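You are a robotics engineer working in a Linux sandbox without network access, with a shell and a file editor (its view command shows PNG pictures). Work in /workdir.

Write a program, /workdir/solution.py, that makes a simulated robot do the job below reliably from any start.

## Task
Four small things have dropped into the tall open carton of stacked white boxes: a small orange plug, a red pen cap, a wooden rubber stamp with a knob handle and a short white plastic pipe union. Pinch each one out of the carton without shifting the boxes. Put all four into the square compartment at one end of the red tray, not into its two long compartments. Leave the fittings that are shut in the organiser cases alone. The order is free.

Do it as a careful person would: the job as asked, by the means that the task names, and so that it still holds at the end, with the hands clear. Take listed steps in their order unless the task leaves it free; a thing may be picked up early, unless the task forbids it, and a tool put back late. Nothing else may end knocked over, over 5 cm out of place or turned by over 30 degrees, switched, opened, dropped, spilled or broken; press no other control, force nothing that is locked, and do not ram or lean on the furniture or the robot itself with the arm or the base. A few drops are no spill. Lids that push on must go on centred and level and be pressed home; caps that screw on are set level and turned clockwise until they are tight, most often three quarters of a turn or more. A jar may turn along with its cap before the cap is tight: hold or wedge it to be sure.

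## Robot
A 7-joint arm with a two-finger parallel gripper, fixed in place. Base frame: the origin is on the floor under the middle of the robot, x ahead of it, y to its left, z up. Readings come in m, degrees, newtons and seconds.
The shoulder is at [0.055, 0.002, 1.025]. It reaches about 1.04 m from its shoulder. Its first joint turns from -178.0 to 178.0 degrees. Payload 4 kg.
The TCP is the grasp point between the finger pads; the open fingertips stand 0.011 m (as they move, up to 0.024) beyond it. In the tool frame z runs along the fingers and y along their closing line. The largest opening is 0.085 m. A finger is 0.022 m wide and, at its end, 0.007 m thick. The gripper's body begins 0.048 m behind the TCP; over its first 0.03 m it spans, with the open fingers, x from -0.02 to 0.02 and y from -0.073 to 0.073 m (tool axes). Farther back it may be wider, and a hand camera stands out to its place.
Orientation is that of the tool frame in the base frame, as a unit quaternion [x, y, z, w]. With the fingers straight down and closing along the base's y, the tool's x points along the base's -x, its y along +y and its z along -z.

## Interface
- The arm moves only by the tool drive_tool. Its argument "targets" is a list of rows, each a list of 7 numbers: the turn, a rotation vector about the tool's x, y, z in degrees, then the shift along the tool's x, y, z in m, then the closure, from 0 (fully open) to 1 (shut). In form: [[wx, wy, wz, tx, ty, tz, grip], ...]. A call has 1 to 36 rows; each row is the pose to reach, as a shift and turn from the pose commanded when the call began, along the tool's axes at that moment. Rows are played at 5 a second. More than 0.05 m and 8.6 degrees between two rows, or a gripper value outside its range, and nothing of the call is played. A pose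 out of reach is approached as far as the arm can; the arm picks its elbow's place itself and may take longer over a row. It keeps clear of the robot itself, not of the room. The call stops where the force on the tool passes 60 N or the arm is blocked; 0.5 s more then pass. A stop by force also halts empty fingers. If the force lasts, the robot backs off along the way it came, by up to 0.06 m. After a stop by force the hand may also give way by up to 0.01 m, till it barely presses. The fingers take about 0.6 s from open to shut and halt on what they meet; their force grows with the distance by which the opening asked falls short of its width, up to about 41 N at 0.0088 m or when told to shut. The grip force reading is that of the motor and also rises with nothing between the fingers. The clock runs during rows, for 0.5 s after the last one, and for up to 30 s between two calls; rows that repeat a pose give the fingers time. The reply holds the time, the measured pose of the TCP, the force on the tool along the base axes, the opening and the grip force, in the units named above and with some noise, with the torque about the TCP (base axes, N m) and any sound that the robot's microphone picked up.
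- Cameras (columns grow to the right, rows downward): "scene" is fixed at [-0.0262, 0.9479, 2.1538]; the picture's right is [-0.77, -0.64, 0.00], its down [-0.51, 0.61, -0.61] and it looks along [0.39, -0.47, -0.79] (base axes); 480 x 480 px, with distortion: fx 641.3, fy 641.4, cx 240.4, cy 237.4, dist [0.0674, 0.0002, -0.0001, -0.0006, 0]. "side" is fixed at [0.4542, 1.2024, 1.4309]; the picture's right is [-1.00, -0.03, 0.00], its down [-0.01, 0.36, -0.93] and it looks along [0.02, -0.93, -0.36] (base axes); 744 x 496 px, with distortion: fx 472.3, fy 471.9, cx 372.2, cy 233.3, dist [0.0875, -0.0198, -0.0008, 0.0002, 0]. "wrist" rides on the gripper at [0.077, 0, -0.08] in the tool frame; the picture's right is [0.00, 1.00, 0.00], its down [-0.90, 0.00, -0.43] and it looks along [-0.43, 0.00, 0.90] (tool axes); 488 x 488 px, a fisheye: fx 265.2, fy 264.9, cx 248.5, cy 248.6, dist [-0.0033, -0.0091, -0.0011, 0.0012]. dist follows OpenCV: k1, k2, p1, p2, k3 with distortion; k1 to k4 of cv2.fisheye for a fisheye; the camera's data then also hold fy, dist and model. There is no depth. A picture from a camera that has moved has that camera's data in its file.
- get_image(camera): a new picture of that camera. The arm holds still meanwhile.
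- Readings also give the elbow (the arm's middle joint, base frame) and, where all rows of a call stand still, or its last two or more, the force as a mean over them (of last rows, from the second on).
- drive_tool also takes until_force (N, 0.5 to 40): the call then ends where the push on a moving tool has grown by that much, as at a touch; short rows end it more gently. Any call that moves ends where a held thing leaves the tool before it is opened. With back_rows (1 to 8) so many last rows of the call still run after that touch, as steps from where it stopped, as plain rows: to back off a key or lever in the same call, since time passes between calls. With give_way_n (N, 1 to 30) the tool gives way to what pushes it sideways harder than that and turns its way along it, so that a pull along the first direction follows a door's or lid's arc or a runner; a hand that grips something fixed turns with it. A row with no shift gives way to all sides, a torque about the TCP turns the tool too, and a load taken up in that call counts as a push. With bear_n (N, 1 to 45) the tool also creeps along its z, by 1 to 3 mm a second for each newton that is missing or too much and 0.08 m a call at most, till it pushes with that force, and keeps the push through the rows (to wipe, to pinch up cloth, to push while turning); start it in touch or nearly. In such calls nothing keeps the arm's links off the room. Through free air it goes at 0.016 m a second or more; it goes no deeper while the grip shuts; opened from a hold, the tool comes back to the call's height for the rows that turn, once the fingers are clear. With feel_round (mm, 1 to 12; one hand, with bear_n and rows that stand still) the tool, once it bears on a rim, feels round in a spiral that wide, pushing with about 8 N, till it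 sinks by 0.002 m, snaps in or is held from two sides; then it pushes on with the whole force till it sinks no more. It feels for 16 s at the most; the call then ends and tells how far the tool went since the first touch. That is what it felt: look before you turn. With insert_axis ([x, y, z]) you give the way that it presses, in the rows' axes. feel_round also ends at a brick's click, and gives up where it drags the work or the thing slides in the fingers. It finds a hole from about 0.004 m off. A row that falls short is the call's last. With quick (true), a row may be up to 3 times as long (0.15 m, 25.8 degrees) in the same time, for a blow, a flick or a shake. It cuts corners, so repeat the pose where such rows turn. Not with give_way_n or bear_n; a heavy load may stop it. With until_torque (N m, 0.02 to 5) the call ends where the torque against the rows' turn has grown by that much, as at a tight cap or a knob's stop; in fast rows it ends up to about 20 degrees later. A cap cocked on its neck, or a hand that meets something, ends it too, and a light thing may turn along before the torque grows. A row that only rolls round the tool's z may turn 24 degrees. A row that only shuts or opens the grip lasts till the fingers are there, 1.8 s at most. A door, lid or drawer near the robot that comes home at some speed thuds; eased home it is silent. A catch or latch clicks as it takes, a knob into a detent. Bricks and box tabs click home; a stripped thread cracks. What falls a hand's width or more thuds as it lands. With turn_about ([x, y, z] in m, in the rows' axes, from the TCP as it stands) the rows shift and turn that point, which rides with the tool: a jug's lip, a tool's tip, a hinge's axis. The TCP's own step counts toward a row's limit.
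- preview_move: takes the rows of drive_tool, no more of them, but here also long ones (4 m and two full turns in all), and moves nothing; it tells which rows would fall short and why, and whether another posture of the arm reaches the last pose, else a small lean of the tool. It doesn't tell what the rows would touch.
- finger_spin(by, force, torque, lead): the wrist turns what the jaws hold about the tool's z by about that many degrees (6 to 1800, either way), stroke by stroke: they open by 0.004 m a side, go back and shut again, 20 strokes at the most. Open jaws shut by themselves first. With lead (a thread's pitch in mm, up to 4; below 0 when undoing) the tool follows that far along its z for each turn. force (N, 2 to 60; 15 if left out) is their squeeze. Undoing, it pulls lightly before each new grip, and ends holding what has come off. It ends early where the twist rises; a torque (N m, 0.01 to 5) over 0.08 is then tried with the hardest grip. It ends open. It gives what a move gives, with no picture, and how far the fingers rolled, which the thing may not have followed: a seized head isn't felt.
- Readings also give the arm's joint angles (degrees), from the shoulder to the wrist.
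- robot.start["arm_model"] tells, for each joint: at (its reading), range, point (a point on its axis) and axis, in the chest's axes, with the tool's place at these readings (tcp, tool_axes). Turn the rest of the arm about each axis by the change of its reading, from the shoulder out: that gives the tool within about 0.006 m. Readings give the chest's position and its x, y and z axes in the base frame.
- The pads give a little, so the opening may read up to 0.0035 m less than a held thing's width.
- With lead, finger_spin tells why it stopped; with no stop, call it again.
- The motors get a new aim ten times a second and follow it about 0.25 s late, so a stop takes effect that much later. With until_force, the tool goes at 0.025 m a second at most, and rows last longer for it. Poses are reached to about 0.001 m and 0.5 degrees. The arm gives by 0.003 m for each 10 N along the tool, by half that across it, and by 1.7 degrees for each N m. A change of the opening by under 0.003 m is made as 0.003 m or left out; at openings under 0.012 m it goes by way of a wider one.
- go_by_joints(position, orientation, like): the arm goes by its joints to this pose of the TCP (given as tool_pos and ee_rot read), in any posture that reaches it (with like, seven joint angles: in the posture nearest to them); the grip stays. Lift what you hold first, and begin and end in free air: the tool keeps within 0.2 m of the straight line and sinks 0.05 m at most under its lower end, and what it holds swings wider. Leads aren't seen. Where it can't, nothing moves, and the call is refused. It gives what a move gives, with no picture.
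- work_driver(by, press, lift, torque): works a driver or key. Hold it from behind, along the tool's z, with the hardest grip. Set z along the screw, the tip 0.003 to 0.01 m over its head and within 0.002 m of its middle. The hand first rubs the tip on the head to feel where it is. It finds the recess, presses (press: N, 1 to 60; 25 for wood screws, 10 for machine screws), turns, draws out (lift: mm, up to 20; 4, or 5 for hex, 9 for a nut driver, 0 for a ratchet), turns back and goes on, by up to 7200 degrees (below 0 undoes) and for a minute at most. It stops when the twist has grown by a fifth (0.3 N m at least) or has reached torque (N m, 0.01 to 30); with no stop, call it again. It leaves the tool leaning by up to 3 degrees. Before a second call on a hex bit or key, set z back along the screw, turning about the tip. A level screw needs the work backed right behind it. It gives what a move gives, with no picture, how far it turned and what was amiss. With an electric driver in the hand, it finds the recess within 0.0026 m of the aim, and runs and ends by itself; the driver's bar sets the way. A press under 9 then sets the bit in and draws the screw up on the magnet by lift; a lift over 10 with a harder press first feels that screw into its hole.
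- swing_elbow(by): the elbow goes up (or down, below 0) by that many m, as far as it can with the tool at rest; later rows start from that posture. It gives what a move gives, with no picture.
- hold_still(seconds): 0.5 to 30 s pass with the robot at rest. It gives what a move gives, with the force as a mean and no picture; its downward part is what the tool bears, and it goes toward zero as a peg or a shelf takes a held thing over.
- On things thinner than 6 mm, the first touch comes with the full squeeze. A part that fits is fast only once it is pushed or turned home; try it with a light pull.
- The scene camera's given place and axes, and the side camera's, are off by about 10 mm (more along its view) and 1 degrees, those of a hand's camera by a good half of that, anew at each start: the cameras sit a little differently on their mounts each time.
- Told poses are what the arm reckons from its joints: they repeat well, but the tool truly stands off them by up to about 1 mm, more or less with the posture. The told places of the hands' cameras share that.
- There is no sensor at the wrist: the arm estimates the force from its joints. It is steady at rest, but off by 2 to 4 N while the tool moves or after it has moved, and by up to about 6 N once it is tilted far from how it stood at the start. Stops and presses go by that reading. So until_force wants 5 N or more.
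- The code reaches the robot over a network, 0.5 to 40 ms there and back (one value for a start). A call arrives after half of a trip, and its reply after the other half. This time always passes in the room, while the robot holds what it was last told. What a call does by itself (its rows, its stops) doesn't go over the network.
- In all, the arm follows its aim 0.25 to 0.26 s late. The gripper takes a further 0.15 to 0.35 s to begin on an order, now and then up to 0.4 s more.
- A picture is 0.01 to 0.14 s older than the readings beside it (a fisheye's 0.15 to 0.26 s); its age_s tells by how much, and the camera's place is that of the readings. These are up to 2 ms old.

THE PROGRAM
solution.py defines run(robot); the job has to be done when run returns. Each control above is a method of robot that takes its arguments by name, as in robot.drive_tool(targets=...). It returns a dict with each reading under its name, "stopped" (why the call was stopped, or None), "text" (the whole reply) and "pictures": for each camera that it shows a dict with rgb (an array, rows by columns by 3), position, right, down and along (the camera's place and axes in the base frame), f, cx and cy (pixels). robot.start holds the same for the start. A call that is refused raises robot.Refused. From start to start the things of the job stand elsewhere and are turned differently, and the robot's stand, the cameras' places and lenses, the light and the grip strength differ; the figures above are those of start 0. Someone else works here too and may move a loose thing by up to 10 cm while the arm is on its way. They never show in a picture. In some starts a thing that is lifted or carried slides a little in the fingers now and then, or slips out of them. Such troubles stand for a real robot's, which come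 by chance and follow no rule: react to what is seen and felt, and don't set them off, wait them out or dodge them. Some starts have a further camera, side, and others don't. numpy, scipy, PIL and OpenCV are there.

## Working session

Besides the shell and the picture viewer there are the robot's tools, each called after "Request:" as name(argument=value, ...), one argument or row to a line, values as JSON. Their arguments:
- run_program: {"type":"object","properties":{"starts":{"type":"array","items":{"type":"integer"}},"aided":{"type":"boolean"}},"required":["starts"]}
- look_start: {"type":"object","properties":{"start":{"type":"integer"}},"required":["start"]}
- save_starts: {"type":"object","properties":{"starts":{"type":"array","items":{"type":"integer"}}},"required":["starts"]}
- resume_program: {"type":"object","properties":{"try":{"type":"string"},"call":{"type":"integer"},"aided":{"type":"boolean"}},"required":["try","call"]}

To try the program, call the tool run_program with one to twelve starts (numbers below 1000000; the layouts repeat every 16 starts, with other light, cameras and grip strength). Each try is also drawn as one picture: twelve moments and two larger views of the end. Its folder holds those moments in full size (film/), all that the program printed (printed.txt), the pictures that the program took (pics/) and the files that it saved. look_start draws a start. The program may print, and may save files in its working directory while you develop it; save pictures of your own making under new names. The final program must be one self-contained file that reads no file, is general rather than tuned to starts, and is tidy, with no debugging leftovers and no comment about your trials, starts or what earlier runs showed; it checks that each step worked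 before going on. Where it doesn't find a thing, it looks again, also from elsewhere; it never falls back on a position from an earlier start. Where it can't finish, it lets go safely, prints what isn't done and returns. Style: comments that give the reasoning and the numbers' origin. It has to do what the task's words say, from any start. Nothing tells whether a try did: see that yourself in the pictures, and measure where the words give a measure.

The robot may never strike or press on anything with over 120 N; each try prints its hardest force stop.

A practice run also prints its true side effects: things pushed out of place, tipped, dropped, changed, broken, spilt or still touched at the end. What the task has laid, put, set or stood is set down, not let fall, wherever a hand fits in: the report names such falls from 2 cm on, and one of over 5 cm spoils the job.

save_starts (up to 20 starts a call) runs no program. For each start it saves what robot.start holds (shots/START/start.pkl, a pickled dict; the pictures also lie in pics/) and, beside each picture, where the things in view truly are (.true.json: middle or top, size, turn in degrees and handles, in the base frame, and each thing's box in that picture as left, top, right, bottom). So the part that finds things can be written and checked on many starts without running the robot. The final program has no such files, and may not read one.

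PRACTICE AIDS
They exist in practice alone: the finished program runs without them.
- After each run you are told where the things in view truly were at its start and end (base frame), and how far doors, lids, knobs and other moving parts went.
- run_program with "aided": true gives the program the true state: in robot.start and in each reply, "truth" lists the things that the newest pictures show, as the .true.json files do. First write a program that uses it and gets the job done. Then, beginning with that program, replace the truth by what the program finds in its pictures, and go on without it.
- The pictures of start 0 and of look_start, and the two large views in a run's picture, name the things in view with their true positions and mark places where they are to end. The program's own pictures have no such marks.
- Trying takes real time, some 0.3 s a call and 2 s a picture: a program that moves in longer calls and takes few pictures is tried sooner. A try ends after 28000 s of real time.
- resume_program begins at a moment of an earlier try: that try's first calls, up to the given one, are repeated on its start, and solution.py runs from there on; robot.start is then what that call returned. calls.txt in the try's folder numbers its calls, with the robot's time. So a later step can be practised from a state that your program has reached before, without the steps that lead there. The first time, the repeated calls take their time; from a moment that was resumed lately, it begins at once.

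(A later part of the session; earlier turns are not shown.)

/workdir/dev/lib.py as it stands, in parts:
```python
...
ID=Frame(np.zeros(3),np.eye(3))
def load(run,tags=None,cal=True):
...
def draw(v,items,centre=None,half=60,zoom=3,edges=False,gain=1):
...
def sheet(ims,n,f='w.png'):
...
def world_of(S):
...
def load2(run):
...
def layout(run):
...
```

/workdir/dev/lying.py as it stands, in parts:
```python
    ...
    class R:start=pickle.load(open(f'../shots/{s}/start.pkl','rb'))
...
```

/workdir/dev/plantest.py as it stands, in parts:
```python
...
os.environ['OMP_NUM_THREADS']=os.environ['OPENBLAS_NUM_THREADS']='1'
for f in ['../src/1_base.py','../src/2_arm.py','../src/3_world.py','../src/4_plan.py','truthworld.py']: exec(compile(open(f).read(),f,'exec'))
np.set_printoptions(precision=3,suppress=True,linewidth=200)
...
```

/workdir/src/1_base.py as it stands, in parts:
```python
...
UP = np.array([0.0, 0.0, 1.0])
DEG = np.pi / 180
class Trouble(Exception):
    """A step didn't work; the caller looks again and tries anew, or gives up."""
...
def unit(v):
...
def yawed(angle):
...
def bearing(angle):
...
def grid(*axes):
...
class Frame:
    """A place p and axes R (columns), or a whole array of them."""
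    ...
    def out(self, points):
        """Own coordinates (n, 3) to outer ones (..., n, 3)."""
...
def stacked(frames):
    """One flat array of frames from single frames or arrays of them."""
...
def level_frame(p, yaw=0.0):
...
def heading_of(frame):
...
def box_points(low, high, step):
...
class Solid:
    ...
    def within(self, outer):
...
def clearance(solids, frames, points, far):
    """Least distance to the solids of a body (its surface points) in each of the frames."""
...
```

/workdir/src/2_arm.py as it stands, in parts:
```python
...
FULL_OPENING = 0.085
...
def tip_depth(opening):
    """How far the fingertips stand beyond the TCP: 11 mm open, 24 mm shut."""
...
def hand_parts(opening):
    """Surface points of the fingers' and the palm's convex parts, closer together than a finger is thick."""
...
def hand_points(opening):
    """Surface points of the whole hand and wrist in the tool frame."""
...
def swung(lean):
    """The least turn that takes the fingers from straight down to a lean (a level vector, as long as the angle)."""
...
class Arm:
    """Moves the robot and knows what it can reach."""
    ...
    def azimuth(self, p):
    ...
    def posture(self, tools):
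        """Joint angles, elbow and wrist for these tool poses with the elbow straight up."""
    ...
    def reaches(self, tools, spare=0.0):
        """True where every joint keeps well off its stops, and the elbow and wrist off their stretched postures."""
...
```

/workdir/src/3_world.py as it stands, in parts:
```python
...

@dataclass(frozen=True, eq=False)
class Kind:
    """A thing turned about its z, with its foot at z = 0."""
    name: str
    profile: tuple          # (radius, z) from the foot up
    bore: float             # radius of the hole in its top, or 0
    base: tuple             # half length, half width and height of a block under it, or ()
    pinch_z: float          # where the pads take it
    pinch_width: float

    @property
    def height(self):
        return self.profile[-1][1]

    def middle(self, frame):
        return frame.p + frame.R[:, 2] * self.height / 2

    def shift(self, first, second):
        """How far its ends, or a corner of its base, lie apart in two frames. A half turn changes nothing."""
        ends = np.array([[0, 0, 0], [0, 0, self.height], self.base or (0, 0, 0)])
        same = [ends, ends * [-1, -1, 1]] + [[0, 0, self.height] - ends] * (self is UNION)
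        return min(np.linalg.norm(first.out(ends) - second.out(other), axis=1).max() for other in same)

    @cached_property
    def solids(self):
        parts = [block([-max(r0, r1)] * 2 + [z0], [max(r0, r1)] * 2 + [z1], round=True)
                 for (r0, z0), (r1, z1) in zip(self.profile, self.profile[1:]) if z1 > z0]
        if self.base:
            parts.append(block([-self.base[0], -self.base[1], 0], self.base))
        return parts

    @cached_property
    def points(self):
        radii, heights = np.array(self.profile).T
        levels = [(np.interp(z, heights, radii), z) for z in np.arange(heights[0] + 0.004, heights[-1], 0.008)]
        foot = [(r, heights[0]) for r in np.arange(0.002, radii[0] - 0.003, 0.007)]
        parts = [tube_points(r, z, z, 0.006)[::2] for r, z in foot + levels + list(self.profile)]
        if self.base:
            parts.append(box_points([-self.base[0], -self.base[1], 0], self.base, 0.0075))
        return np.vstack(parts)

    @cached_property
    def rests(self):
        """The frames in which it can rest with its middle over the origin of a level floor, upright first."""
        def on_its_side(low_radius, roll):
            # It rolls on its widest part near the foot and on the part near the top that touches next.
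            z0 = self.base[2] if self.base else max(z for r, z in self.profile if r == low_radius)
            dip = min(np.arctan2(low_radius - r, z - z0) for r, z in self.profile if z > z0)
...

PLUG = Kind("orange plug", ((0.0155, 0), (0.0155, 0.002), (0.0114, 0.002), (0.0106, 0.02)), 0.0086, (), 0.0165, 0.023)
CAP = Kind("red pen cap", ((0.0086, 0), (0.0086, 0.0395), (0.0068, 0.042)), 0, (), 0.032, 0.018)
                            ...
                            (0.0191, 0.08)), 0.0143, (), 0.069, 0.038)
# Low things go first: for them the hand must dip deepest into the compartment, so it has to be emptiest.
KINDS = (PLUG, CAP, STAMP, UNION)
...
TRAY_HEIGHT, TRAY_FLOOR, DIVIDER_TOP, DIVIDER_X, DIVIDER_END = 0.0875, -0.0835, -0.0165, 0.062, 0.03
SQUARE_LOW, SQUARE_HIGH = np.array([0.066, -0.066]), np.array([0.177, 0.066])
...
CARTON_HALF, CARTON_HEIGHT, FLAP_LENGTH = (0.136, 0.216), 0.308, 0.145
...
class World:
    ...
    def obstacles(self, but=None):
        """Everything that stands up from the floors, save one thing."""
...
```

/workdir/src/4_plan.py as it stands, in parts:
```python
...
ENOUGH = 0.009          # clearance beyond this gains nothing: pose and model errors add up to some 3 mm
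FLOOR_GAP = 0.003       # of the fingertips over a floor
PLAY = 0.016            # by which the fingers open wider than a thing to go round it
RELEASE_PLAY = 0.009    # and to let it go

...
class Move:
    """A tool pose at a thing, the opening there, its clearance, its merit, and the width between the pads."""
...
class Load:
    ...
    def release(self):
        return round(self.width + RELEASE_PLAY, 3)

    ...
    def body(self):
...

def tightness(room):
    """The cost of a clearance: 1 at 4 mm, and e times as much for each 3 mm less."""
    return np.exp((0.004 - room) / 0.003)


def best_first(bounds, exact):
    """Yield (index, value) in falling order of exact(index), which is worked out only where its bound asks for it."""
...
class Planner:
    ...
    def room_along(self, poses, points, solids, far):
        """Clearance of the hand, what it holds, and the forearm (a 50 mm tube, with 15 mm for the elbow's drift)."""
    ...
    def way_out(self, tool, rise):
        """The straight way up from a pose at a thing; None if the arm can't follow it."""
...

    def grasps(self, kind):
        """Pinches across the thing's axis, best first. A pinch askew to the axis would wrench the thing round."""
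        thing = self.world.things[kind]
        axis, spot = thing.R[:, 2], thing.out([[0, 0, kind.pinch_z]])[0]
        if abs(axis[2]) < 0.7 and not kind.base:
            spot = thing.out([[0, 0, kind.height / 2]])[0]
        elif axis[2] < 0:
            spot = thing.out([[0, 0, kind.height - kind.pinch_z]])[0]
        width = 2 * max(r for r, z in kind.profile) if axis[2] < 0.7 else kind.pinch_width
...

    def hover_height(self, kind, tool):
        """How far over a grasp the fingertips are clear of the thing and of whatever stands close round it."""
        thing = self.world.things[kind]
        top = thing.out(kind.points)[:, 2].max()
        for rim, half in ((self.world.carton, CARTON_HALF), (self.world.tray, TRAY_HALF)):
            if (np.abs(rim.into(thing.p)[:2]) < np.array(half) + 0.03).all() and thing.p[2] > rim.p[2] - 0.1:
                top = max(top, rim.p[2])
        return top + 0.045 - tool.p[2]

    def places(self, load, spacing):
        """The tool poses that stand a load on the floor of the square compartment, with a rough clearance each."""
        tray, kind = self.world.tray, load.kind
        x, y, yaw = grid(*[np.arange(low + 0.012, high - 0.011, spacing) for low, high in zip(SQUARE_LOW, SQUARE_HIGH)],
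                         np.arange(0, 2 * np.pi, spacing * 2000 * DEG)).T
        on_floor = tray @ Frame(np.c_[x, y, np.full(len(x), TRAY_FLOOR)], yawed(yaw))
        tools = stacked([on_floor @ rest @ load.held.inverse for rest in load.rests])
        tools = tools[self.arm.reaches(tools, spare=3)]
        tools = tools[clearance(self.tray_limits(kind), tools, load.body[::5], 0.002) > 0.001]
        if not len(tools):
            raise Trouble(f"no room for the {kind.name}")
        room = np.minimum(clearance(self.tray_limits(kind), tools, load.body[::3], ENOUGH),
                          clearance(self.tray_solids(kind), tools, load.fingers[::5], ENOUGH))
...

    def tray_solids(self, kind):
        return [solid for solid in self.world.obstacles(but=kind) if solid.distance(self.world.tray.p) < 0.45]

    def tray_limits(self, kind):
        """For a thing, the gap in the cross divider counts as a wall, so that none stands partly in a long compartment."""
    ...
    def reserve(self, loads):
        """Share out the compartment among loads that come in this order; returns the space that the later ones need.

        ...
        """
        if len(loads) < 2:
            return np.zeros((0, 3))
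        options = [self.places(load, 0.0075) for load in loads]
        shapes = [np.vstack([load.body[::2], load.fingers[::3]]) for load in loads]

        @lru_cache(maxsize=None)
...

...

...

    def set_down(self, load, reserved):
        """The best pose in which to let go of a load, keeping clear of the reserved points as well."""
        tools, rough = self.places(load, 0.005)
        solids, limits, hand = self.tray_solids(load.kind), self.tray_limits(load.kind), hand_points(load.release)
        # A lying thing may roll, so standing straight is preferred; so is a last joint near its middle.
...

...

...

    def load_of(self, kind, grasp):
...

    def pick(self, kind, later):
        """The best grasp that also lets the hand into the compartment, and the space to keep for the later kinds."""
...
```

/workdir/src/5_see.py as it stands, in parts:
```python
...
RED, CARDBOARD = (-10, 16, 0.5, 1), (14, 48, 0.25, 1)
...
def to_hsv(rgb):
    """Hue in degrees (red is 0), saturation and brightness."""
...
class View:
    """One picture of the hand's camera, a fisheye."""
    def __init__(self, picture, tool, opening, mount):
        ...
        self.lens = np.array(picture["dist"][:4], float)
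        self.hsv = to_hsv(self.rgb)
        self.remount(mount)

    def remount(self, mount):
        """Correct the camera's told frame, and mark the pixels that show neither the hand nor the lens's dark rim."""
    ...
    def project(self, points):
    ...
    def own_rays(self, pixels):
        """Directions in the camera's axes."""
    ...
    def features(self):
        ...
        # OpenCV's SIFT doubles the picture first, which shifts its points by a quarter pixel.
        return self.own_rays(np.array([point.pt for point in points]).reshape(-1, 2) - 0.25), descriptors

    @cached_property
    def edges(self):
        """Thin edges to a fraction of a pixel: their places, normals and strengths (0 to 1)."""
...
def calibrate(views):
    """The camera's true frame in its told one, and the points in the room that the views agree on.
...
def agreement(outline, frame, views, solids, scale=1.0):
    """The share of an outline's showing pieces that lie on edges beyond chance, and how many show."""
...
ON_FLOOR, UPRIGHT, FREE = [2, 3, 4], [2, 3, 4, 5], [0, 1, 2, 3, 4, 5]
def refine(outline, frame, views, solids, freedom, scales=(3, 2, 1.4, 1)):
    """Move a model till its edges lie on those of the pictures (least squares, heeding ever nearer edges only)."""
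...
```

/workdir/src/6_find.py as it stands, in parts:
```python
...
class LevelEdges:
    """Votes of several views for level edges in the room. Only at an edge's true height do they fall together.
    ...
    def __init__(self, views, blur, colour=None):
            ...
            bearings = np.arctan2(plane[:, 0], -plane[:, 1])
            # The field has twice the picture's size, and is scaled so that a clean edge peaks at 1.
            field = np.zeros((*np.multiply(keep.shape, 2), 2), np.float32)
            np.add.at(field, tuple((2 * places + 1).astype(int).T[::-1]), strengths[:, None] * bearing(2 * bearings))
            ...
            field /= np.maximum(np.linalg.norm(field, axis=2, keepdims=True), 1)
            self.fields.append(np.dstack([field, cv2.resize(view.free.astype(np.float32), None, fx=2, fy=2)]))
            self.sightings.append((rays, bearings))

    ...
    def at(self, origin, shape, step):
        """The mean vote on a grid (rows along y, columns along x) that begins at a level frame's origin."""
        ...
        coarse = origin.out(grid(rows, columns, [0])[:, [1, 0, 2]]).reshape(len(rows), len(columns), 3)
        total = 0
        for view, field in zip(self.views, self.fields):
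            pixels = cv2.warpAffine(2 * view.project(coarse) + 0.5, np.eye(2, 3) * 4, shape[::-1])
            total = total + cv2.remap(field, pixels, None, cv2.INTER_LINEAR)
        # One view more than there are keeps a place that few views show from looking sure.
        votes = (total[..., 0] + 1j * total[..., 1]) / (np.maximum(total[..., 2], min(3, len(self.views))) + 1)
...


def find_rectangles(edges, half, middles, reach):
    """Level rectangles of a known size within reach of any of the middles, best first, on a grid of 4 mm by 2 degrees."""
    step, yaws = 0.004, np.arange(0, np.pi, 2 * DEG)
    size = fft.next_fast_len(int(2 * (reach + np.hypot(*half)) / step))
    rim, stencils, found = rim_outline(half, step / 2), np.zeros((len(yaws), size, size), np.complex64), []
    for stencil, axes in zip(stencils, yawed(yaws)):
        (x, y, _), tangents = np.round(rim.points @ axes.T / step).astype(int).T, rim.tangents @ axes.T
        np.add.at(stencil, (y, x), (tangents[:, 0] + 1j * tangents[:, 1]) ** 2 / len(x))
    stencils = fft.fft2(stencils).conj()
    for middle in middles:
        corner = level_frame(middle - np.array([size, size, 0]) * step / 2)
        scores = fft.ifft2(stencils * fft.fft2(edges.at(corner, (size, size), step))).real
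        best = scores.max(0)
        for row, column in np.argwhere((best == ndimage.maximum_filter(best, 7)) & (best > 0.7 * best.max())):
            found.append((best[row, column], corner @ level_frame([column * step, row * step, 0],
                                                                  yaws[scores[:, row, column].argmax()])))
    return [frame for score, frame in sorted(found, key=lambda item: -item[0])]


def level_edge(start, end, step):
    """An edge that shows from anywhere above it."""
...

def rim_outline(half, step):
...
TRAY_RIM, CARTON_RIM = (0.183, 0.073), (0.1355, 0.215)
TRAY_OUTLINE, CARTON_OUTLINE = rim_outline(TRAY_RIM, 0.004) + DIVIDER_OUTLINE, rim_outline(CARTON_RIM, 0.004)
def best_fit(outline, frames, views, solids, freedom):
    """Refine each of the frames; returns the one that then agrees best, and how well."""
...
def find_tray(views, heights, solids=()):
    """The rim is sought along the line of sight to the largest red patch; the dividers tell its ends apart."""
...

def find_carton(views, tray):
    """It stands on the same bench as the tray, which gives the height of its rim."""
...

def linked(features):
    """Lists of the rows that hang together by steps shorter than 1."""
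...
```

View /workdir/runs/007_start18/film.png

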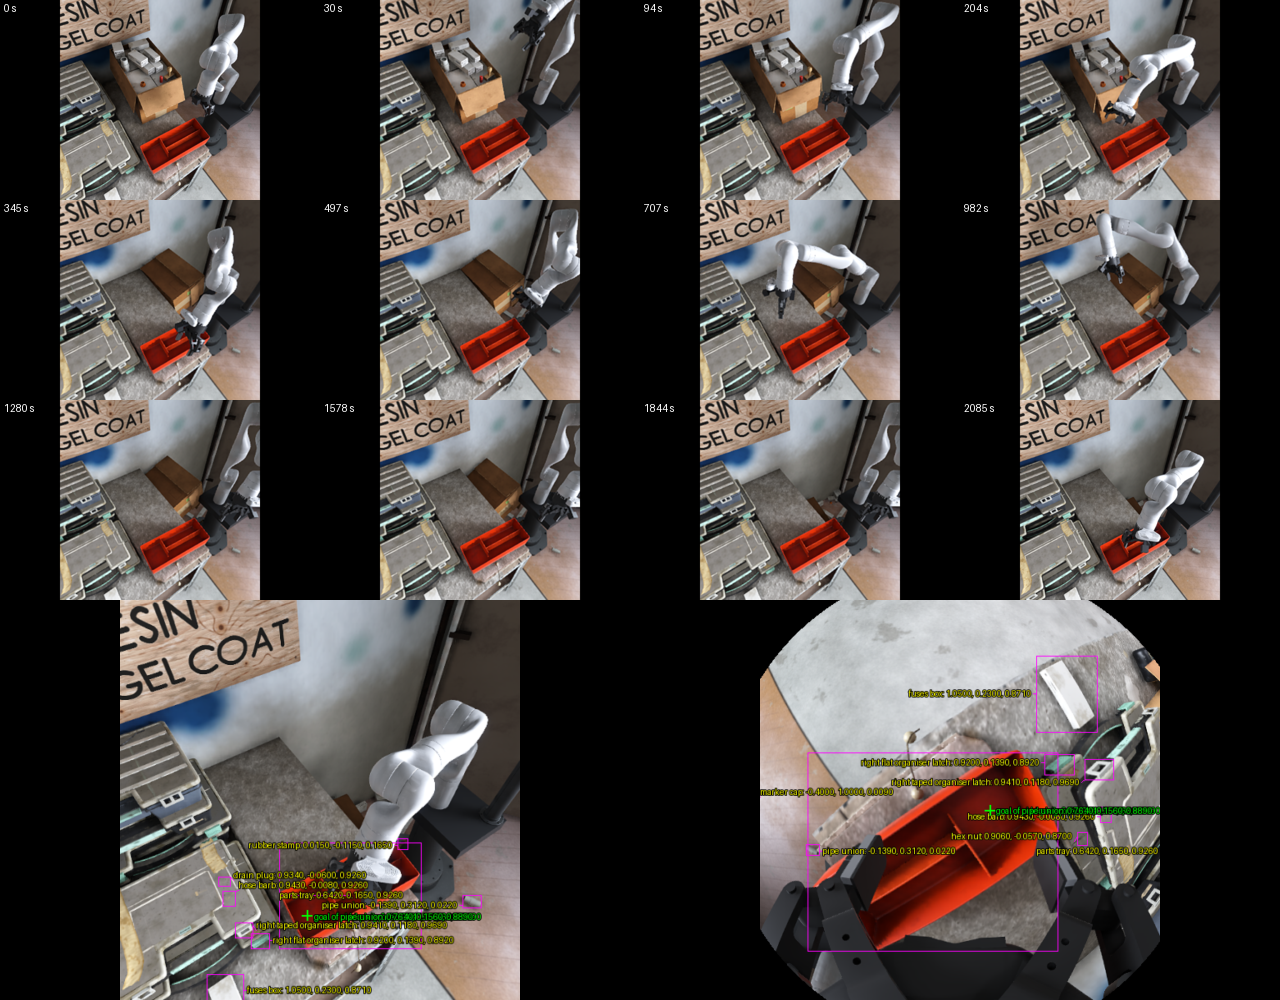

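```bash
cd /workdir
for s in 17 18 19 23 24 25; do tail -1 runs/007_start$s/log.txt; done; ls -la --time-style=full-iso runs/007_start*/calls.txt runs/007_start*/solution.py| awk '{print $7,$9}'; cat runs/007_start20/printed.txt; tail -3 runs/007_start20/calls.txt | cut -c1-200; cat /sys/fs/cgroup/memory.max /sys/fs/cgroup/memory.events 2>/dev/null; dmesg 2>/dev/null | grep -i -E 'oom|killed' | tail -5; du -sh runs; df -h . | tail -1
```

```text
real 534.2281670570374 cpu 61.860958427
real 8092.0383377075195 cpu 859.993187962
real 611.8165183067322 cpu 83.252460284
real 559.8607857227325 cpu 57.396134357
real 534.9762082099915 cpu 58.9861308
real 568.5037357807159 cpu 66.89818002
00:00:00.000000000 runs/007_start17/calls.txt
02:12:35.306429091 runs/007_start17/solution.py
00:00:00.000000000 runs/007_start18/calls.txt
02:11:53.393242433 runs/007_start18/solution.py
00:00:00.000000000 runs/007_start19/calls.txt
02:11:52.315376972 runs/007_start19/solution.py
00:00:00.000000000 runs/007_start20/calls.txt
02:12:32.259759292 runs/007_start20/solution.py
00:00:00.000000000 runs/007_start22/calls.txt
02:12:33.844217525 runs/007_start22/solution.py
00:00:00.000000000 runs/007_start23/calls.txt
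02:11:53.926640684 runs/007_start23/solution.py
00:00:00.000000000 runs/007_start24/calls.txt
02:12:34.273591123 runs/007_start24/solution.py
00:00:00.000000000 runs/007_start25/calls.txt
02:11:52.963841616 runs/007_start25/solution.py
52 83.7 s drive_tool
53 85.7 s swing_elbow
54 85.7 s get_image
1.7G	runs
/dev/vda        252G  3.2G   79G   4% /
```

```bash
cd /workdir/dev && cat > t.py <<'E'
from lib import *
import resource
rss=lambda:resource.getrusage(0).ru_maxrss//1024
print('base',rss())
D=pickle.load(open('/workdir/runs/007_start18/log.pkl','rb'));D['log']=D['log'][:14];pickle.dump(D,open('/workdir/runs/007_start18/log.pkl','wb'))
D,V=load2('007_start18');vs=[v for v in V.values() if 'find_bench' in v.tag];tw=layout('start18')
m,_=calibrate(vs);[v.remount(m) for v in vs]
w=world_of(D['world']);tray=tw.tray
rims=find_rectangles(LevelEdges(vs,1.8,CARDBOARD),CARTON_RIM,[tray.p+(CARTON_HEIGHT-TRAY_HEIGHT)*UP],.7)[:8]
for r in rims+[tw.carton]:
    f=refine(CARTON_OUTLINE,r,vs,[],ON_FLOOR);print(f.p,heading_of(f)/DEG,agreement(CARTON_OUTLINE,f,vs,[]))
print(rss())
sheet([draw(v,[(w.carton.out(CARTON_OUTLINE.points),(0,0,255)),(tw.carton.out(CARTON_OUTLINE.points),(0,255,0))],half=244,zoom=.7) for v in vs],4)
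E
python t.py
```

```text
base 94
[ 0.5679 -0.2783  1.19  ] 174.7218348566405 (np.float32(0.4021828), 1034)
[ 1.5273 -0.4117  1.19  ] 89.99830969456924 (np.float32(0.3940086), 896)
[ 1.4338 -0.4048  1.19  ] 87.21902603763506 (np.float32(0.4145185), 857)
[ 1.4358 -0.4048  1.19  ] 87.34087906373449 (np.float32(0.41713867), 858)
[ 0.5679 -0.2783  1.19  ] 174.7213187853254 (np.float32(0.40218753), 1034)
924
```

View /workdir/dev/w.png

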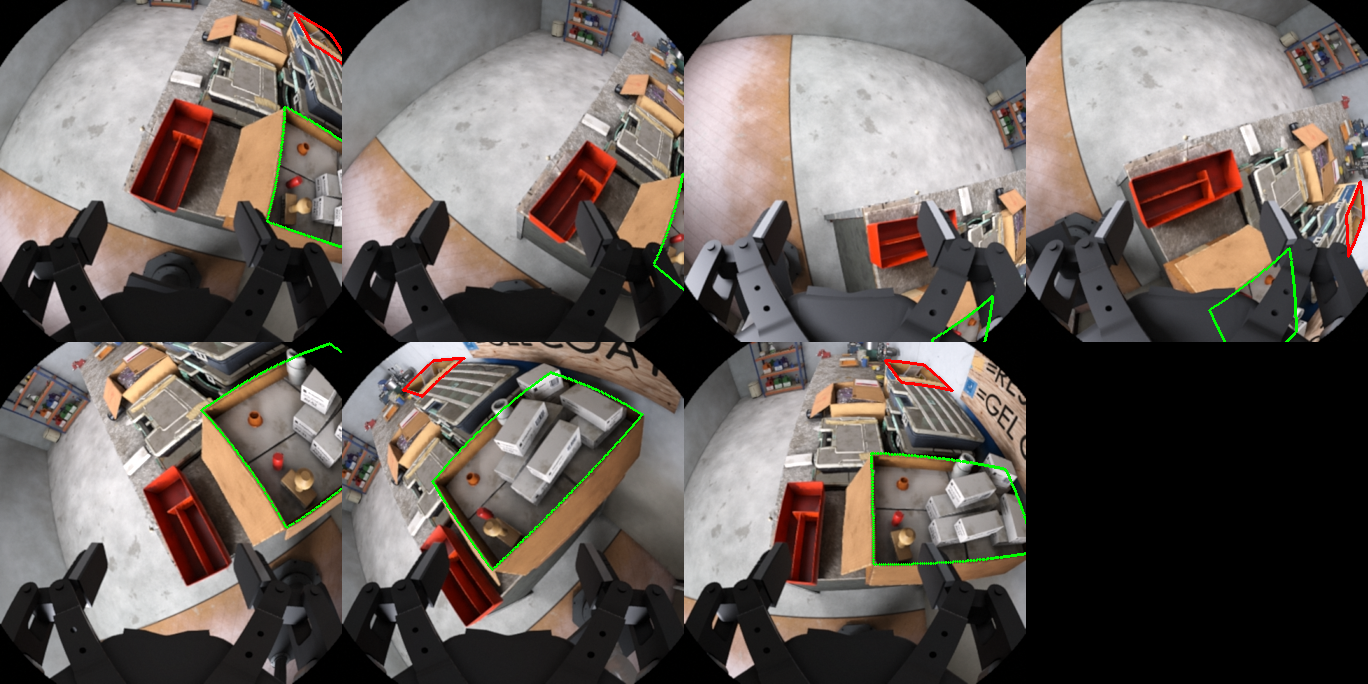

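```bash
cd /workdir && python - <<'E'
import re
def sub(f,a,b,n=1):
    s=open(f).read();assert s.count(a)>=1,(f,a);open(f,'w').write(s.replace(a,b) if n==0 else s.replace(a,b,n))
f='src/5_see.py'
sub(f,"self.hsv = to_hsv(self.rgb)\n","self.hsv = to_hsv(self.rgb)[..., :2].astype(np.float16)\n")
sub(f,"""        return self.own_rays(np.array([point.pt for point in points]).reshape(-1, 2) - 0.25), descriptors
""","""        return self.own_rays(np.array([point.pt for point in points]).reshape(-1, 2) - 0.25), descriptors
""")
f='src/6_find.py'
sub(f,"""            # The field has twice the picture's size, and is scaled so that a clean edge peaks at 1.
""","""            # The field has twice the picture's size, is scaled so that a clean edge peaks at 1, and is kept in bytes.
""")
sub(f,"""            self.fields.append(np.dstack([field, cv2.resize(view.free.astype(np.float32), None, fx=2, fy=2)]))
""","""            free = cv2.resize(127 * view.free, None, fx=2, fy=2)
            self.fields.append(np.dstack([(128.5 + 127 * field).astype(np.uint8), free]))
""")
sub(f,"""        total = 0
        for view, field in zip(self.views, self.fields):
            pixels = cv2.warpAffine(2 * view.project(coarse) + 0.5, np.eye(2, 3) * 4, shape[::-1])
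            total = total + cv2.remap(field, pixels, None, cv2.INTER_LINEAR)
""","""        total, nothing = np.zeros((*shape, 3), np.int16), (128, 128, 0)
        for view, field in zip(self.views, self.fields):
            pixels = cv2.warpAffine(2 * view.project(coarse) + 0.5, np.eye(2, 3) * 4, shape[::-1])
            total += cv2.remap(field, pixels, None, cv2.INTER_LINEAR, borderValue=nothing)
        total = (total - len(self.views) * np.float32(nothing)) / np.float32(127)
""")
s=open(f).read();a=s.index("def find_rectangles");b=s.index("def level_edge(")
s=s[:a]+'''def find_rectangles(edges, half, middles, reach):
    """Level rectangles of a known size within reach of any of the middles, best first; steps of 4 mm and 2 degrees."""
    step, rim = 0.004, rim_outline(half, 0.002)
    size = fft.next_fast_len(int(2 * (reach + np.hypot(*half)) / step))
    corners = [level_frame(middle - np.array([size, size, 0]) * step / 2) for middle in middles]
    votes = fft.fft2([edges.at(corner, (size, size), step) for corner in corners])
    best, best_yaw = np.zeros((2, *votes.shape), np.float32)
    for yaw in np.arange(0, np.pi, 2 * DEG):
        (x, y, _), tangents = np.round(rim.points @ yawed(yaw).T / step).astype(int).T, rim.tangents @ yawed(yaw).T
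        stencil = np.zeros((size, size), np.complex64)
        np.add.at(stencil, (y, x), (tangents[:, 0] + 1j * tangents[:, 1]) ** 2 / len(x))
        scores = fft.ifft2(fft.fft2(stencil).conj() * votes).real
        best_yaw[scores > best], best = yaw, np.maximum(best, scores)
    best *= np.hypot(*np.indices((size, size)) - size / 2) * step < reach
    peaks = np.argwhere((best == ndimage.maximum_filter(best, (1, 7, 7))) & (best > 0.7 * best.max()))
    return [corners[n] @ level_frame([column * step, row * step, 0], best_yaw[n, row, column])
            for n, row, column in sorted(peaks, key=lambda peak: -best[tuple(peak)])]


'''+s[b:]
a=s.index("def find_carton");b=s.index("def linked(")
s=s[:a]+'''def find_carton(views, tray, middle, reach):
    """It stands on the same bench as the tray, which gives the height of its rim."""
    middle = np.append(middle[:2], tray.p[2] + CARTON_HEIGHT - TRAY_HEIGHT)
    rims = find_rectangles(LevelEdges(views, 1.8, CARDBOARD), CARTON_RIM, [middle], reach)[:6]
    return best_fit(CARTON_OUTLINE, rims, views, [], ON_FLOOR)


'''+s[b:]
open(f,'w').write(s)
E
cd dev; cat > t.py <<'E'
from lib import *
import resource
rss=lambda:resource.getrusage(0).ru_maxrss//1024
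for run in sys.argv[1:]:
    D=pickle.load(open(f'/workdir/runs/{run}/log.pkl','rb'));vs=[];tw=layout(run);arm=Arm(type('R',(),dict(start=D['start'])))
    for r in D['log']:
        if 'wrist' in r['pictures'] and ('find_bench' in r['tag'] or r['tag']=='sweep'):
            s=r['state'];vs.append(View(r['pictures']['wrist'],Frame(np.array(s['tool_pos']),Rotation.from_quat(s['ee_rot']).as_matrix()),s['gripper_width'],ID))
    del D;t=time.time()
    m,_=calibrate(vs);[v.remount(m) for v in vs];a=rss()
    tray,ft=find_tray(vs,arm.shoulder[2]+np.arange(-.25,.1,.005));b=rss();t1=time.time()
    c,fc=find_carton(vs,tray,arm.shoulder,.9)
    print(run,len(vs),tray.p-tw.tray.p,'%.2f'%ft,c.p-tw.carton.p,'%.2f'%fc,'r %.2f'%np.linalg.norm((c.p-arm.shoulder)[:2]),a,b,rss(),'%.1f %.1f'%(t1-t,time.time()-t1))
E
python t.py 007_start{18,17,19,23,24,25} 006_start{0,5,10,11}
```

```text
007_start18 7 [-0.0006 -0.0015 -0.0011] 0.58 [-0.0017  0.0035 -0.0011] 0.39 r 0.58 175 262 262 4.5 0.8
007_start17 7 [ 0.0005 -0.0006  0.0009] 0.64 [-0.0025  0.005   0.0009] 0.44 r 0.67 262 291 291 4.4 0.9
007_start19 7 [-0.0004 -0.0016  0.0029] 0.63 [-0.0052  0.0032  0.0029] 0.49 r 0.67 291 304 304 4.6 0.8
007_start23 7 [ 0.0013 -0.0001 -0.0006] 0.62 [ 0.0029 -0.0035 -0.0006] 0.40 r 0.76 304 304 304 4.7 1.1
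007_start24 7 [-0.0006 -0.0026  0.0031] 0.64 [-0.0039  0.0019  0.0031] 0.41 r 0.60 304 307 307 4.9 0.9
007_start25 7 [-0.0007  0.0006 -0.0002] 0.64 [-0.002   0.0011 -0.0002] 0.38 r 0.62 307 309 309 5.0 0.9
006_start0 7 [ 0.0003 -0.0009  0.0008] 0.53 [-0.0034  0.0008  0.0008] 0.45 r 0.62 309 314 314 4.8 1.1
006_start5 7 [ 0.0025 -0.0008 -0.0024] 0.60 [-0.0015 -0.0068 -0.0024] 0.35 r 0.73 314 314 314 5.1 1.0
006_start10 7 [-0.0008 -0.0004  0.0017] 0.63 [ 0.0014 -0.0005  0.0017] 0.46 r 0.65 314 330 330 5.4 1.1
006_start11 7 [ 0.0015  0.0004 -0.0016] 0.55 [ 0.0005 -0.001  -0.0016] 0.38 r 0.67 330 330 330 5.1 1.0
```

```bash
cd /workdir && grep -l "left the tool" runs/*/*.txt; cat > dev/t.py <<'E'
from lib import *
for run in sorted(os.listdir('/workdir/runs')):
    if run[:3] not in('004','005','006') and run!='007_start19':continue
    f=f'/workdir/runs/{run}/log.txt'
    L=open(f).read().split('\n') if os.path.exists(f) else open(f'/workdir/runs/{run}/printed.txt').read().split('\n')
    for i,l in enumerate(L):
        if 'left the tool' in l:
            print('==',run);print('\n'.join(x[:150] for x in L[max(0,i-3):i+1]))
E
cd dev; python t.py; grep -A14 "left the tool" ../runs/007_start19/log.txt | grep -E 'settle|find_thing' | head -3; grep -E 'find_thing|pick' ../runs/007_start19/log.txt
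```

```text
runs/005_start6/log.txt
runs/005_start6/printed.txt
runs/005_start7/log.txt
runs/005_start7/printed.txt
runs/006_start0/log.txt
runs/006_start10/log.txt
runs/007_start19/log.txt
== 005_start6
   moved orange plug 0.3166 {'name': 'pipe plug', 'centre': [0.384, 0.435, 1.037], 'size': [0.032, 0.03, 0.02], 'yaw': -141.0, 'tilt': 14, 'foot_top_z
   in hand [-0.0006  0.0002  0.0001] -0.9
17 drive_tool 5 {} t 46.0 [0.3824, 0.4352, 1.0298] F [0.1, 0.6, 1.3] w 0.022 27.8 q [66, 24, 17, 81, -4, 63, -12] None []
18 drive_tool 7 {'until_force': 10} t 48.3 [0.3824, 0.4355, 0.9795] F [-0.7, 0.2, -0.2] w 0.0127 0.0 q [66, 26, 16, 87, -4, 55, -12] stopped in row 3:
== 005_start6
   err [0.0002 0.0003 0.0003]
79 drive_tool 5 {} t 153.6 [0.7301, 0.2897, 1.2322] F [0.6, 0.2, 2.4] w 0.0368 26.7 q [26, 42, 16, 19, -14, 86, 3] None []
80 picture shut pipe union
81 drive_tool 5 {} t 154.7 [0.7221, 0.2808, 1.2781] F [0.3, -0.3, 0.7] w 0.0288 0.1 q [26, 38, 16, 19, -14, 85, 3] stopped in row 4: the held thing le
== 005_start6
82 picture lifted pipe union
   moved pipe union 0.0206 {'name': 'pipe union', 'centre': [0.717, 0.284, 1.193], 'size': [0.044, 0.044, 0.08], 'yaw': 11.0, 'tilt': 0, 'foot_top_z':
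   in hand [-0.0384 -0.0055  0.0289] -4.0
TROUBLE lift stopped in row 4: the held thing left the tool; the commanded pose is now the measured one
== 005_start7
   moved orange plug 0.0511 {'name': 'pipe plug', 'centre': [0.568, 0.355, 1.214], 'size': [0.032, 0.03, 0.02], 'yaw': -45.0, 'tilt': 4, 'foot_top_z':
   in hand [ 0.0005 -0.0001  0.0003] 0.0
13 drive_tool 1 {} t 32.9 [0.5638, 0.3527, 1.2604] F [-1.5, 0.2, -0.6] w 0.0224 32.5 q [34, 37, -6, 17, 5, 105, -1] None []
14 drive_tool 15 {} t 36.3 [0.4408, 0.0399, 1.2591] F [-1.1, 0.5, 0.4] w 0.0112 0.0 q [17, 4, 6, 64, 7, 101, -33] stopped in row 15: the held thing le
== 005_start7
   in hand [ 0.0005 -0.0001  0.0003] 0.0
13 drive_tool 1 {} t 32.9 [0.5638, 0.3527, 1.2604] F [-1.5, 0.2, -0.6] w 0.0224 32.5 q [34, 37, -6, 17, 5, 105, -1] None []
14 drive_tool 15 {} t 36.3 [0.4408, 0.0399, 1.2591] F [-1.1, 0.5, 0.4] w 0.0112 0.0 q [17, 4, 6, 64, 7, 101, -33] stopped in row 15: the held thing le
TROUBLE stopped stopped in row 15: the held thing left the tool; the commanded pose is now the measured one
== 005_start7
   moved red pen cap 0.3443 {'name': 'marker cap', 'centre': [0.426, 0.028, 1.045], 'size': [0.018, 0.02, 0.042], 'yaw': -135.0, 'tilt': 0, 'foot_top_
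   in hand [-0.0001 -0.0001 -0.0006] -0.5
31 drive_tool 5 {} t 60.9 [0.4248, 0.0285, 1.0386] F [0.2, -0.3, 0.3] w 0.0172 24.5 q [24, 7, 10, 102, 13, 69, -84] None []
32 drive_tool 7 {'until_force': 10} t 64.8 [0.4249, 0.0286, 0.9495] F [0.0, 0.0, 0.7] w 0.0088 0.0 q [24, 13, 10, 113, 13, 52, -86] stopped in row 4: 
== 006_start0
      set_down lean 19 twist -34 room 8.7 [0.507  0.6247 0.9181]
66 deliver go drive_tool 1  t 144.9 [0.5971, 0.3853, 1.2626] F [-1.8, 0.1, -2.1] w 0.0229 32.1 q [42, 39, 39, 17, -33, 100, 5] 
67 deliver go drive_tool 11  t 148.1 [0.5061, 0.6239, 1.2624] F [-2.4, 0.0, -2.6] w 0.0223 26.6 q [69, 43, 48, 22, -29, 76, -29] 
68 deliver go drive_tool 12  t 150.8 [0.5074, 0.6239, 1.0556] F [-2.8, 0.8, -2.4] w 0.0115 0.0 q [66, 58, 47, 20, -31, 85, -30] stopped in row 12: the
== 006_start10
117 picture 38 close_in
      settle pipe union 1v [0.7282 0.2941 1.1937] up 1.00 moved 0.3 fit 0.50 0.2s
118 pinch drive_tool 5  t 247.5 [0.7222, 0.2915, 1.2327] F [0.7, -2.5, 1.7] w 0.0375 32.7 q [24, 41, 20, 21, -24, 86, 15] 
119 pinch drive_tool 2  t 248.7 [0.7224, 0.2912, 1.2793] F [0.5, -1.8, -1.9] w 0.0283 0.1 q [24, 39, 20, 18, -24, 85, 14] stopped in row 2: the held t
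== 007_start19
63 picture 27 deliver
      best_fit [0.4533 0.5534 0.9699] 0.49 0.2s
      set_down lean 16 twist -5 room 6.8 [0.3847 0.4892 0.9234]
64 deliver go drive_tool 5  t 138.3 [0.3852, 0.4897, 1.0317] F [-0.1, -2.3, 0.5] w 0.0116 0.0 q [73, 28, 26, 76, -14, 62, 4] stopped in row 5: the hel
      find_thing orange plug 0.63 2.2s
      find_thing red pen cap 0.63 2.3s
      find_thing rubber stamp 0.51 56.4s
      find_thing pipe union 0.40 41.2s
      pick orange plug lean 31 twist 0 room 9.0 18.1s
      find_thing orange plug 0.42 7.1s
      pick red pen cap lean 13 twist 0 room 9.0 1.8s
      pick rubber stamp lean 13 twist 0 room 9.0 0.8s
      pick pipe union lean 40 twist 0 room 7.0 1.0s
```

```bash
cd /workdir && python - <<'E'
def sub(f,a,b):
    s=open(f).read();assert s.count(a)==1,(f,a,s.count(a));open(f,'w').write(s.replace(a,b))
def between(f,a,b,new):
    s=open(f).read();i=s.index(a);j=s.index(b,i) if b else len(s);open(f,'w').write(s[:i]+new+s[j:])
f='src/3_world.py'
sub(f,'''@dataclass(frozen=True, eq=False)
class Kind:''','''@dataclass(frozen=True)
class Hold:
    """A way to take a thing between the pads."""
    z: float                # of the middle of the pinch, in the thing's frame
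    width: float
    cost: float = 0.0       # of a hold that is less sure
    along: int = None       # the thing's axis along which the pads shut, or None for any line across its z
    x: float = 0.0


@dataclass(frozen=True, eq=False)
class Kind:''')
sub(f,'''    pinch_z: float          # where the pads take it
    pinch_width: float
''','''    holds: tuple
''')
between(f,'PLUG = Kind(','# Low things go first','''# The first hold of each is the one for a thing that stands free; the others serve when it lies or is hemmed in.
PLUG = Kind("orange plug", ((0.0155, 0), (0.0155, 0.002), (0.0114, 0.002), (0.0106, 0.02)), 0.0086, (),
            (Hold(0.0165, 0.023), Hold(0.002, 0.031, 0.3), Hold(0.01, 0.02, 0.1, along=2)))
CAP = Kind("red pen cap", ((0.0086, 0), (0.0086, 0.0395), (0.0068, 0.042)), 0, (),
           (Hold(0.032, 0.018), Hold(0.021, 0.018, 0.1), Hold(0.01, 0.018, 0.2), Hold(0.021, 0.042, 0.5, along=2)))
STAMP = Kind("rubber stamp", ((0.008, 0.0205), (0.008, 0.046), (0.014, 0.0585), (0.014, 0.069), (0.0115, 0.074),
                              (0.0062, 0.078)), 0, (0.0305, 0.0145, 0.0205),
             (Hold(0.064, 0.028), Hold(0.01, 0.061, 0.3, along=0), Hold(0.039, 0.078, 0.5, along=2),
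              *[Hold(0.01, 0.029, 0.3, along=1, x=x) for x in (-0.02, 0.02)],
              *[Hold(0.01, 0.0205, 0.5, along=2, x=x) for x in (-0.028, 0.028)]))
UNION = Kind("pipe union", ((0.0191, 0), (0.0191, 0.0295), (0.0222, 0.0295), (0.0222, 0.0505), (0.0191, 0.0505),
                            (0.0191, 0.08)), 0.0143, (),
             (*[Hold(0.04 + side * z, 0.038, cost) for side in (1, -1) for z, cost in ((0.029, 0), (0.036, 0.35))],
              Hold(0.04, 0.0444, 0.2), Hold(0.04, 0.08, 0.5, along=2)))
''')
f='src/4_plan.py'
sub(f,'''FLOOR_GAP = 0.003       # of the fingertips over a floor
PLAY = 0.016            # by which the fingers open wider than a thing to go round it
''','''FLOOR_GAP = 0.0025      # of the fingertips over a floor
PLAYS = (0.016, 0.01)   # by which the fingers open wider than a thing: less fits tighter spots, but needs a better aim
''')
sub(f,"return round(self.width + RELEASE_PLAY, 3)","return min(round(self.width + RELEASE_PLAY, 3), FULL_OPENING)")
between(f,'''    @cached_property
    def rests(self):
        """The thing's resting frames that keep''','def tightness','''    @cached_property
    def rests(self):
        """The frames in which it may be let go over the origin of a floor, with the fingers above that floor."""
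        kind, up, askew = self.kind, self.up @ self.held.R, np.tan(15 * DEG)
        ups = [UP, -UP] if kind in (PLUG, UNION) else [UP]
        if up[2] < 0.9:
            # What doesn't stand may land 15 degrees askew and settle, which gives the hand more ways in.
            ups += [up + askew * side * self.held.R[axis] for axis, side in ((0, 0), (0, 1), (0, -1), (1, 1), (1, -1))]
        elif kind is PLUG:
            # So may the plug, which tips over only at 60 degrees.
            ups.append(UP - askew * np.append(unit(self.held.R[2, :2]), 0))
        axes = [Rotation.align_vectors([UP], [u])[0].as_matrix() for u in ups if (self.held.R @ unit(u))[2] < -0.55]
        frames = [Frame(np.array([*(-R[:2, 2] * kind.height / 2), -(kind.points @ R[2]).min()]), R) for R in axes]
        return [frame for frame in frames if (frame @ self.held.inverse).out(self.fingers)[:, 2].min() > 0.001]


''')
between(f,'    def grasps(self, kind):','    def hover_height','''    def pinches(self, kind, hold):
        """The tool poses within reach that take a thing by one hold, and a cost for each."""
        thing = self.world.things[kind]
        axis, spot = thing.R[:, 2], thing.out([[hold.x, 0, hold.z]])[0]
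        lean, heading, side = grid(np.r_[0.5, 7, 13:53:3] * DEG, self.arm.azimuth(spot) + np.arange(36) * 10 * DEG,
                                   [1, -1]).T
        fingers = swung(lean[:, None] * bearing(heading)) @ -UP
        # The pads shut square to the faces that they meet; a pinch askew would wrench the thing round.
        if hold.along is None:
            closing = unit(np.cross(fingers, UP if abs(axis[2]) > 0.98 else axis)) * side[:, None]
        else:
            closing = thing.R[:, hold.along] * side[:, None]
        skew = (fingers * closing).sum(1)
        fingers = unit(fingers - skew[:, None] * closing)
        axes = np.stack([np.cross(closing, fingers), closing, fingers], -1)
        # The spot lies 11 mm inside the tips, which is half a pad's width, or as little as 3 mm to spare the floor.
        p = spot - (tip_depth(hold.width) - 0.011) * fingers
        floor = thing.out(kind.points)[:, 2].min() + (0.0025 if kind is PLUG and axis[2] > 0.9 else 0)
        tips = grid([-0.011, 0.011], np.array([-1, 1]) * (hold.width / 2 + 0.014), [tip_depth(hold.width - 0.003)])
        raised = np.maximum(floor + FLOOR_GAP - Frame(p, axes).out(tips)[..., 2].min(1), 0)
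        tools = Frame(p + raised[:, None] * UP, axes)
        usable = (self.arm.reaches(tools, spare=3) & (np.abs(skew) < 0.06) & (np.abs(closing[:, 2]) < 0.5)
                  & (raised * -fingers[:, 2] < 0.008) & (raised * np.abs(axes[:, 2, 0]) < 0.007))
        own = [solid.within(thing) for solid in kind.solids]
        usable[usable] = clearance(own, tools[usable], hand_parts(hold.width + 0.003)[0], 0.002) > 0
        usable[usable] = clearance(own, tools[usable], hand_parts(hold.width + 0.003)[6], 0.002) > 0
        # Better a hand that stands straight, with its last joint near the middle and its camera on the upper side.
        cost = (hold.cost + 0.3 * lean + 0.05 * np.abs(self.arm.posture(tools)[0][:, 6]) + 50 * raised
                + 0.5 * np.maximum(-axes[:, 2, 0], 0))
        return tools[usable], cost[usable]

    def grasps(self, kind):
        """The clear grasps of a thing, best first."""
        solids, choices, bounds = self.world.obstacles(but=kind), [], []
        own = [solid.within(self.world.things[kind]) for solid in kind.solids]
        for hold in kind.holds:
            tools, costs = self.pinches(kind, hold)
            for opening in sorted({min(hold.width + play, FULL_OPENING) for play in PLAYS}):
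                rough = clearance(solids, tools, hand_points(opening)[::5], ENOUGH)
                for index in np.flatnonzero(rough > 0.001):
                    cost = costs[index] + tightness((opening - hold.width) / 2)
                    choices.append(Move(tools[index], opening, rough[index], -cost, hold.width))
                    bounds.append(-cost - tightness(rough[index]))

        def merit(index):
            move = choices[index]
            hand, way = hand_points(move.opening), self.way_out(move.tool, self.hover_height(kind, move.tool))
            if way is None or clearance(own, way, hand, ENOUGH).min() < 0.0005:
                return -np.inf
            room = self.room_along(stacked([move.tool, way]), hand, solids, ENOUGH)
            choices[index] = replace(move, room=room, merit=move.merit - tightness(room))
            return choices[index].merit if room > 0.001 else -np.inf

        for index, value in best_first(np.array(bounds), merit):
            if value > -np.inf:
                yield choices[index]

''')
sub(f,'''        usable[usable] = clearance(own, tools[usable], hand_parts(hold.width + 0.003)[0], 0.002) > 0
        usable[usable] = clearance(own, tools[usable], hand_parts(hold.width + 0.003)[6], 0.002) > 0
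''','''        # No wider part of the thing may come between the pads.
        pads = box_points([-0.011, hold.width / 2 + 0.001, -0.015], [0.011, hold.width / 2 + 0.002, tips[0, 2]], 0.002)
        usable[usable] = clearance(own, tools[usable], np.vstack([pads, pads * [1, -1, 1]]), 0.002) > 0
''')
between(f,'    def places(self, load, spacing):','    def tray_solids','''    def places(self, load, spacing, over=0.0):
        """The tool poses that put a load on (or over) the floor of the square compartment, and a rough clearance each."""
        tray, kind = self.world.tray, load.kind
        x, y, yaw = grid(*[np.arange(low + 0.012, high - 0.011, spacing) for low, high in zip(SQUARE_LOW, SQUARE_HIGH)],
                         np.arange(0, 2 * np.pi, spacing * 2000 * DEG)).T
        on_floor, found = tray @ Frame(np.c_[x, y, np.full(len(x), TRAY_FLOOR + over)], yawed(yaw)), [self.arm.tool]
        for rest in load.rests:
            tools = on_floor @ rest @ load.held.inverse
            tools = tools[self.arm.reaches(tools, spare=3)]
            found.append(tools[clearance(self.tray_limits(kind), tools, load.body[::9], 0.002) > 0.001])
        tools = stacked(found)[1:]
        tools = tools[clearance(self.tray_solids(kind), tools, load.fingers[::23], 0.002) > 0.001]
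        room = np.minimum(clearance(self.tray_limits(kind), tools, load.body[::3], ENOUGH),
                          clearance(self.tray_solids(kind), tools, load.fingers[::5], ENOUGH))
        if not (room > 0.001).any():
            raise Trouble(f"no room for the {kind.name}")
        return tools[room > 0.001], room[room > 0.001]

''')
sub(f,'''    def set_down(self, load, reserved):
        """The best pose in which to let go of a load, keeping clear of the reserved points as well."""
        tools, rough = self.places(load, 0.005)
''','''    def set_down(self, load, reserved, over=0.0):
        """The best pose in which to let go of a load, keeping clear of the reserved points as well."""
        tools, rough = self.places(load, 0.005, over)
''')
between(f,'    def pick(self, kind, later):',None,'''    def pick(self, kind, later, over=0.0):
        """The best grasp that also lets the hand into the compartment, and the space to keep for the later kinds."""
        coming = [self.load_of(other, grasp) for other in later for grasp in itertools.islice(self.grasps(other), 1)]
        best, total, reserved, tried = None, -np.inf, None, set()
        for grasp in self.grasps(kind):
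            if len(tried) >= (10 if best else 40) or total > grasp.merit - 0.6:
                break
            # Grasps that hold a thing alike allow the same set-downs.
            load = self.load_of(kind, grasp)
            place, axes = np.abs(load.held.out([[0, 0, kind.height / 2]])[0]), np.abs(load.held.R[:, 0 if kind.base else 2])
            likeness = (grasp.width, *np.round(np.r_[load.up * (20 if best else 6), axes * 3, place * 60]))
            if likeness in tried:
                continue
            tried.add(likeness)
            try:
                reserved = self.reserve([load] + coming) if reserved is None else reserved
                merit = grasp.merit + self.set_down(load, reserved, over).merit
            except Trouble:
                continue
            if merit > total:
                best, total = grasp, merit
        if best is None:
            raise Trouble(f"no room for the {kind.name}" if tried else f"no clear grasp for the {kind.name}")
        return best, reserved
''')
sub(f,'''        if len(loads) < 2:
            return np.zeros((0, 3))
        options = [self.places(load, 0.0075) for load in loads]
''','''        try:
            options = [self.places(load, 0.0075) for load in loads if len(loads) > 1]
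        except Trouble:
            options = []
        if not options:
            return np.zeros((0, 3))
''')
E
cd dev; (python plantest.py 0123 0 1 2 3 4 5 6 7 > a.txt &  python lying.py 1 4 0 1 2 7; wait; cat a.txt)
```

```text
('orange plug', 'carton') G G G 9 2 G 8 8 G G 9 G 6 4 9 9
('orange plug', 'tray') 2 G G 9 5 G G G 2 G G G G 3 G G
('orange plug', 'bench') G G 9 9 5 G 9 9 3 5 5 G 9 G 9 G
('red pen cap', 'carton') 4 9 G 9 3 G G G G 9 9 9 G 9 9 9
('red pen cap', 'tray') G G G G G G G G G G G G G G 3 G
('red pen cap', 'bench') G G 9 G G G G G G G 9 G G G G G
('rubber stamp', 'carton') G 5 R 9 6 9 9 9 9 9 9 9 9 9 9 9
('rubber stamp', 'tray') 4 4 5 9 G G G 9 R 5 7 9 9 7 R 9
('rubber stamp', 'bench') G G 9 G G G G G R 1 9 G G 9 2 9
('pipe union', 'carton') 9 R R G G 9 R 7 1 9 5 G R R 9 R
('pipe union', 'tray') R G G R G G G G G G G G G G G G
('pipe union', 'bench') 9 9 9 5 G G G 6 G R R R 9 R 7 G
242.99783873558044
 0 | plug    19/0/9.0    19/39/6.9 1 |  cap    16/0/9.0   16/-17/5.3 1 | tamp   13/10/9.0    13/-4/3.2 1 | nion    31/0/9.0     31/6/7.4 1 5s
 1 | plug    22/0/9.0     7/-8/7.0 1 |  cap    13/0/9.0     13/1/9.0 1 | tamp    13/0/9.0    13/63/7.9 1 | nion   37/20/9.0  37/-114/8.3 1 9s
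 2 | plug    16/0/9.0    16/-1/5.1 1 |  cap     7/0/9.0    7/-21/6.8 1 | tamp     7/0/9.0     7/-7/7.9 1 | nion   34/30/9.0    34/64/8.0 1 6s
 3 | plug    28/0/9.0     13/1/7.3 1 |  cap    13/0/9.0    13/-9/9.0 1 | tamp    13/0/9.0    13/73/8.4 1 | nion   46/30/5.0  46/-105/7.6 1 10s
 4 | plug    28/0/9.0   13/141/7.6 1 |  cap    13/0/9.0   13/-45/8.8 1 | tamp  13/-30/9.0   13/-79/6.9 1 | nion   40/10/9.0    40/31/7.0 1 10s
 5 | plug     7/0/9.0    8/-19/7.5 1 |  cap    13/0/9.0   13/-36/8.9 1 | tamp    22/0/9.0    22/84/8.2 1 | nion    28/0/9.0  28/-113/8.9 1 12s
 6 | plug    22/0/9.0      7/5/8.2 1 |  cap    13/0/9.0   13/135/8.8 1 | tamp     7/0/9.0    7/-89/7.5 1 | nion    34/0/8.9   34/-94/9.0 1 10s
 7 | plug    13/0/9.0   13/-59/5.6 1 |  cap    13/0/9.0   13/124/9.0 1 | tamp  25/-10/9.0  25/-104/5.8 1 | nion    34/0/9.0    34/21/9.0 1 12s
```

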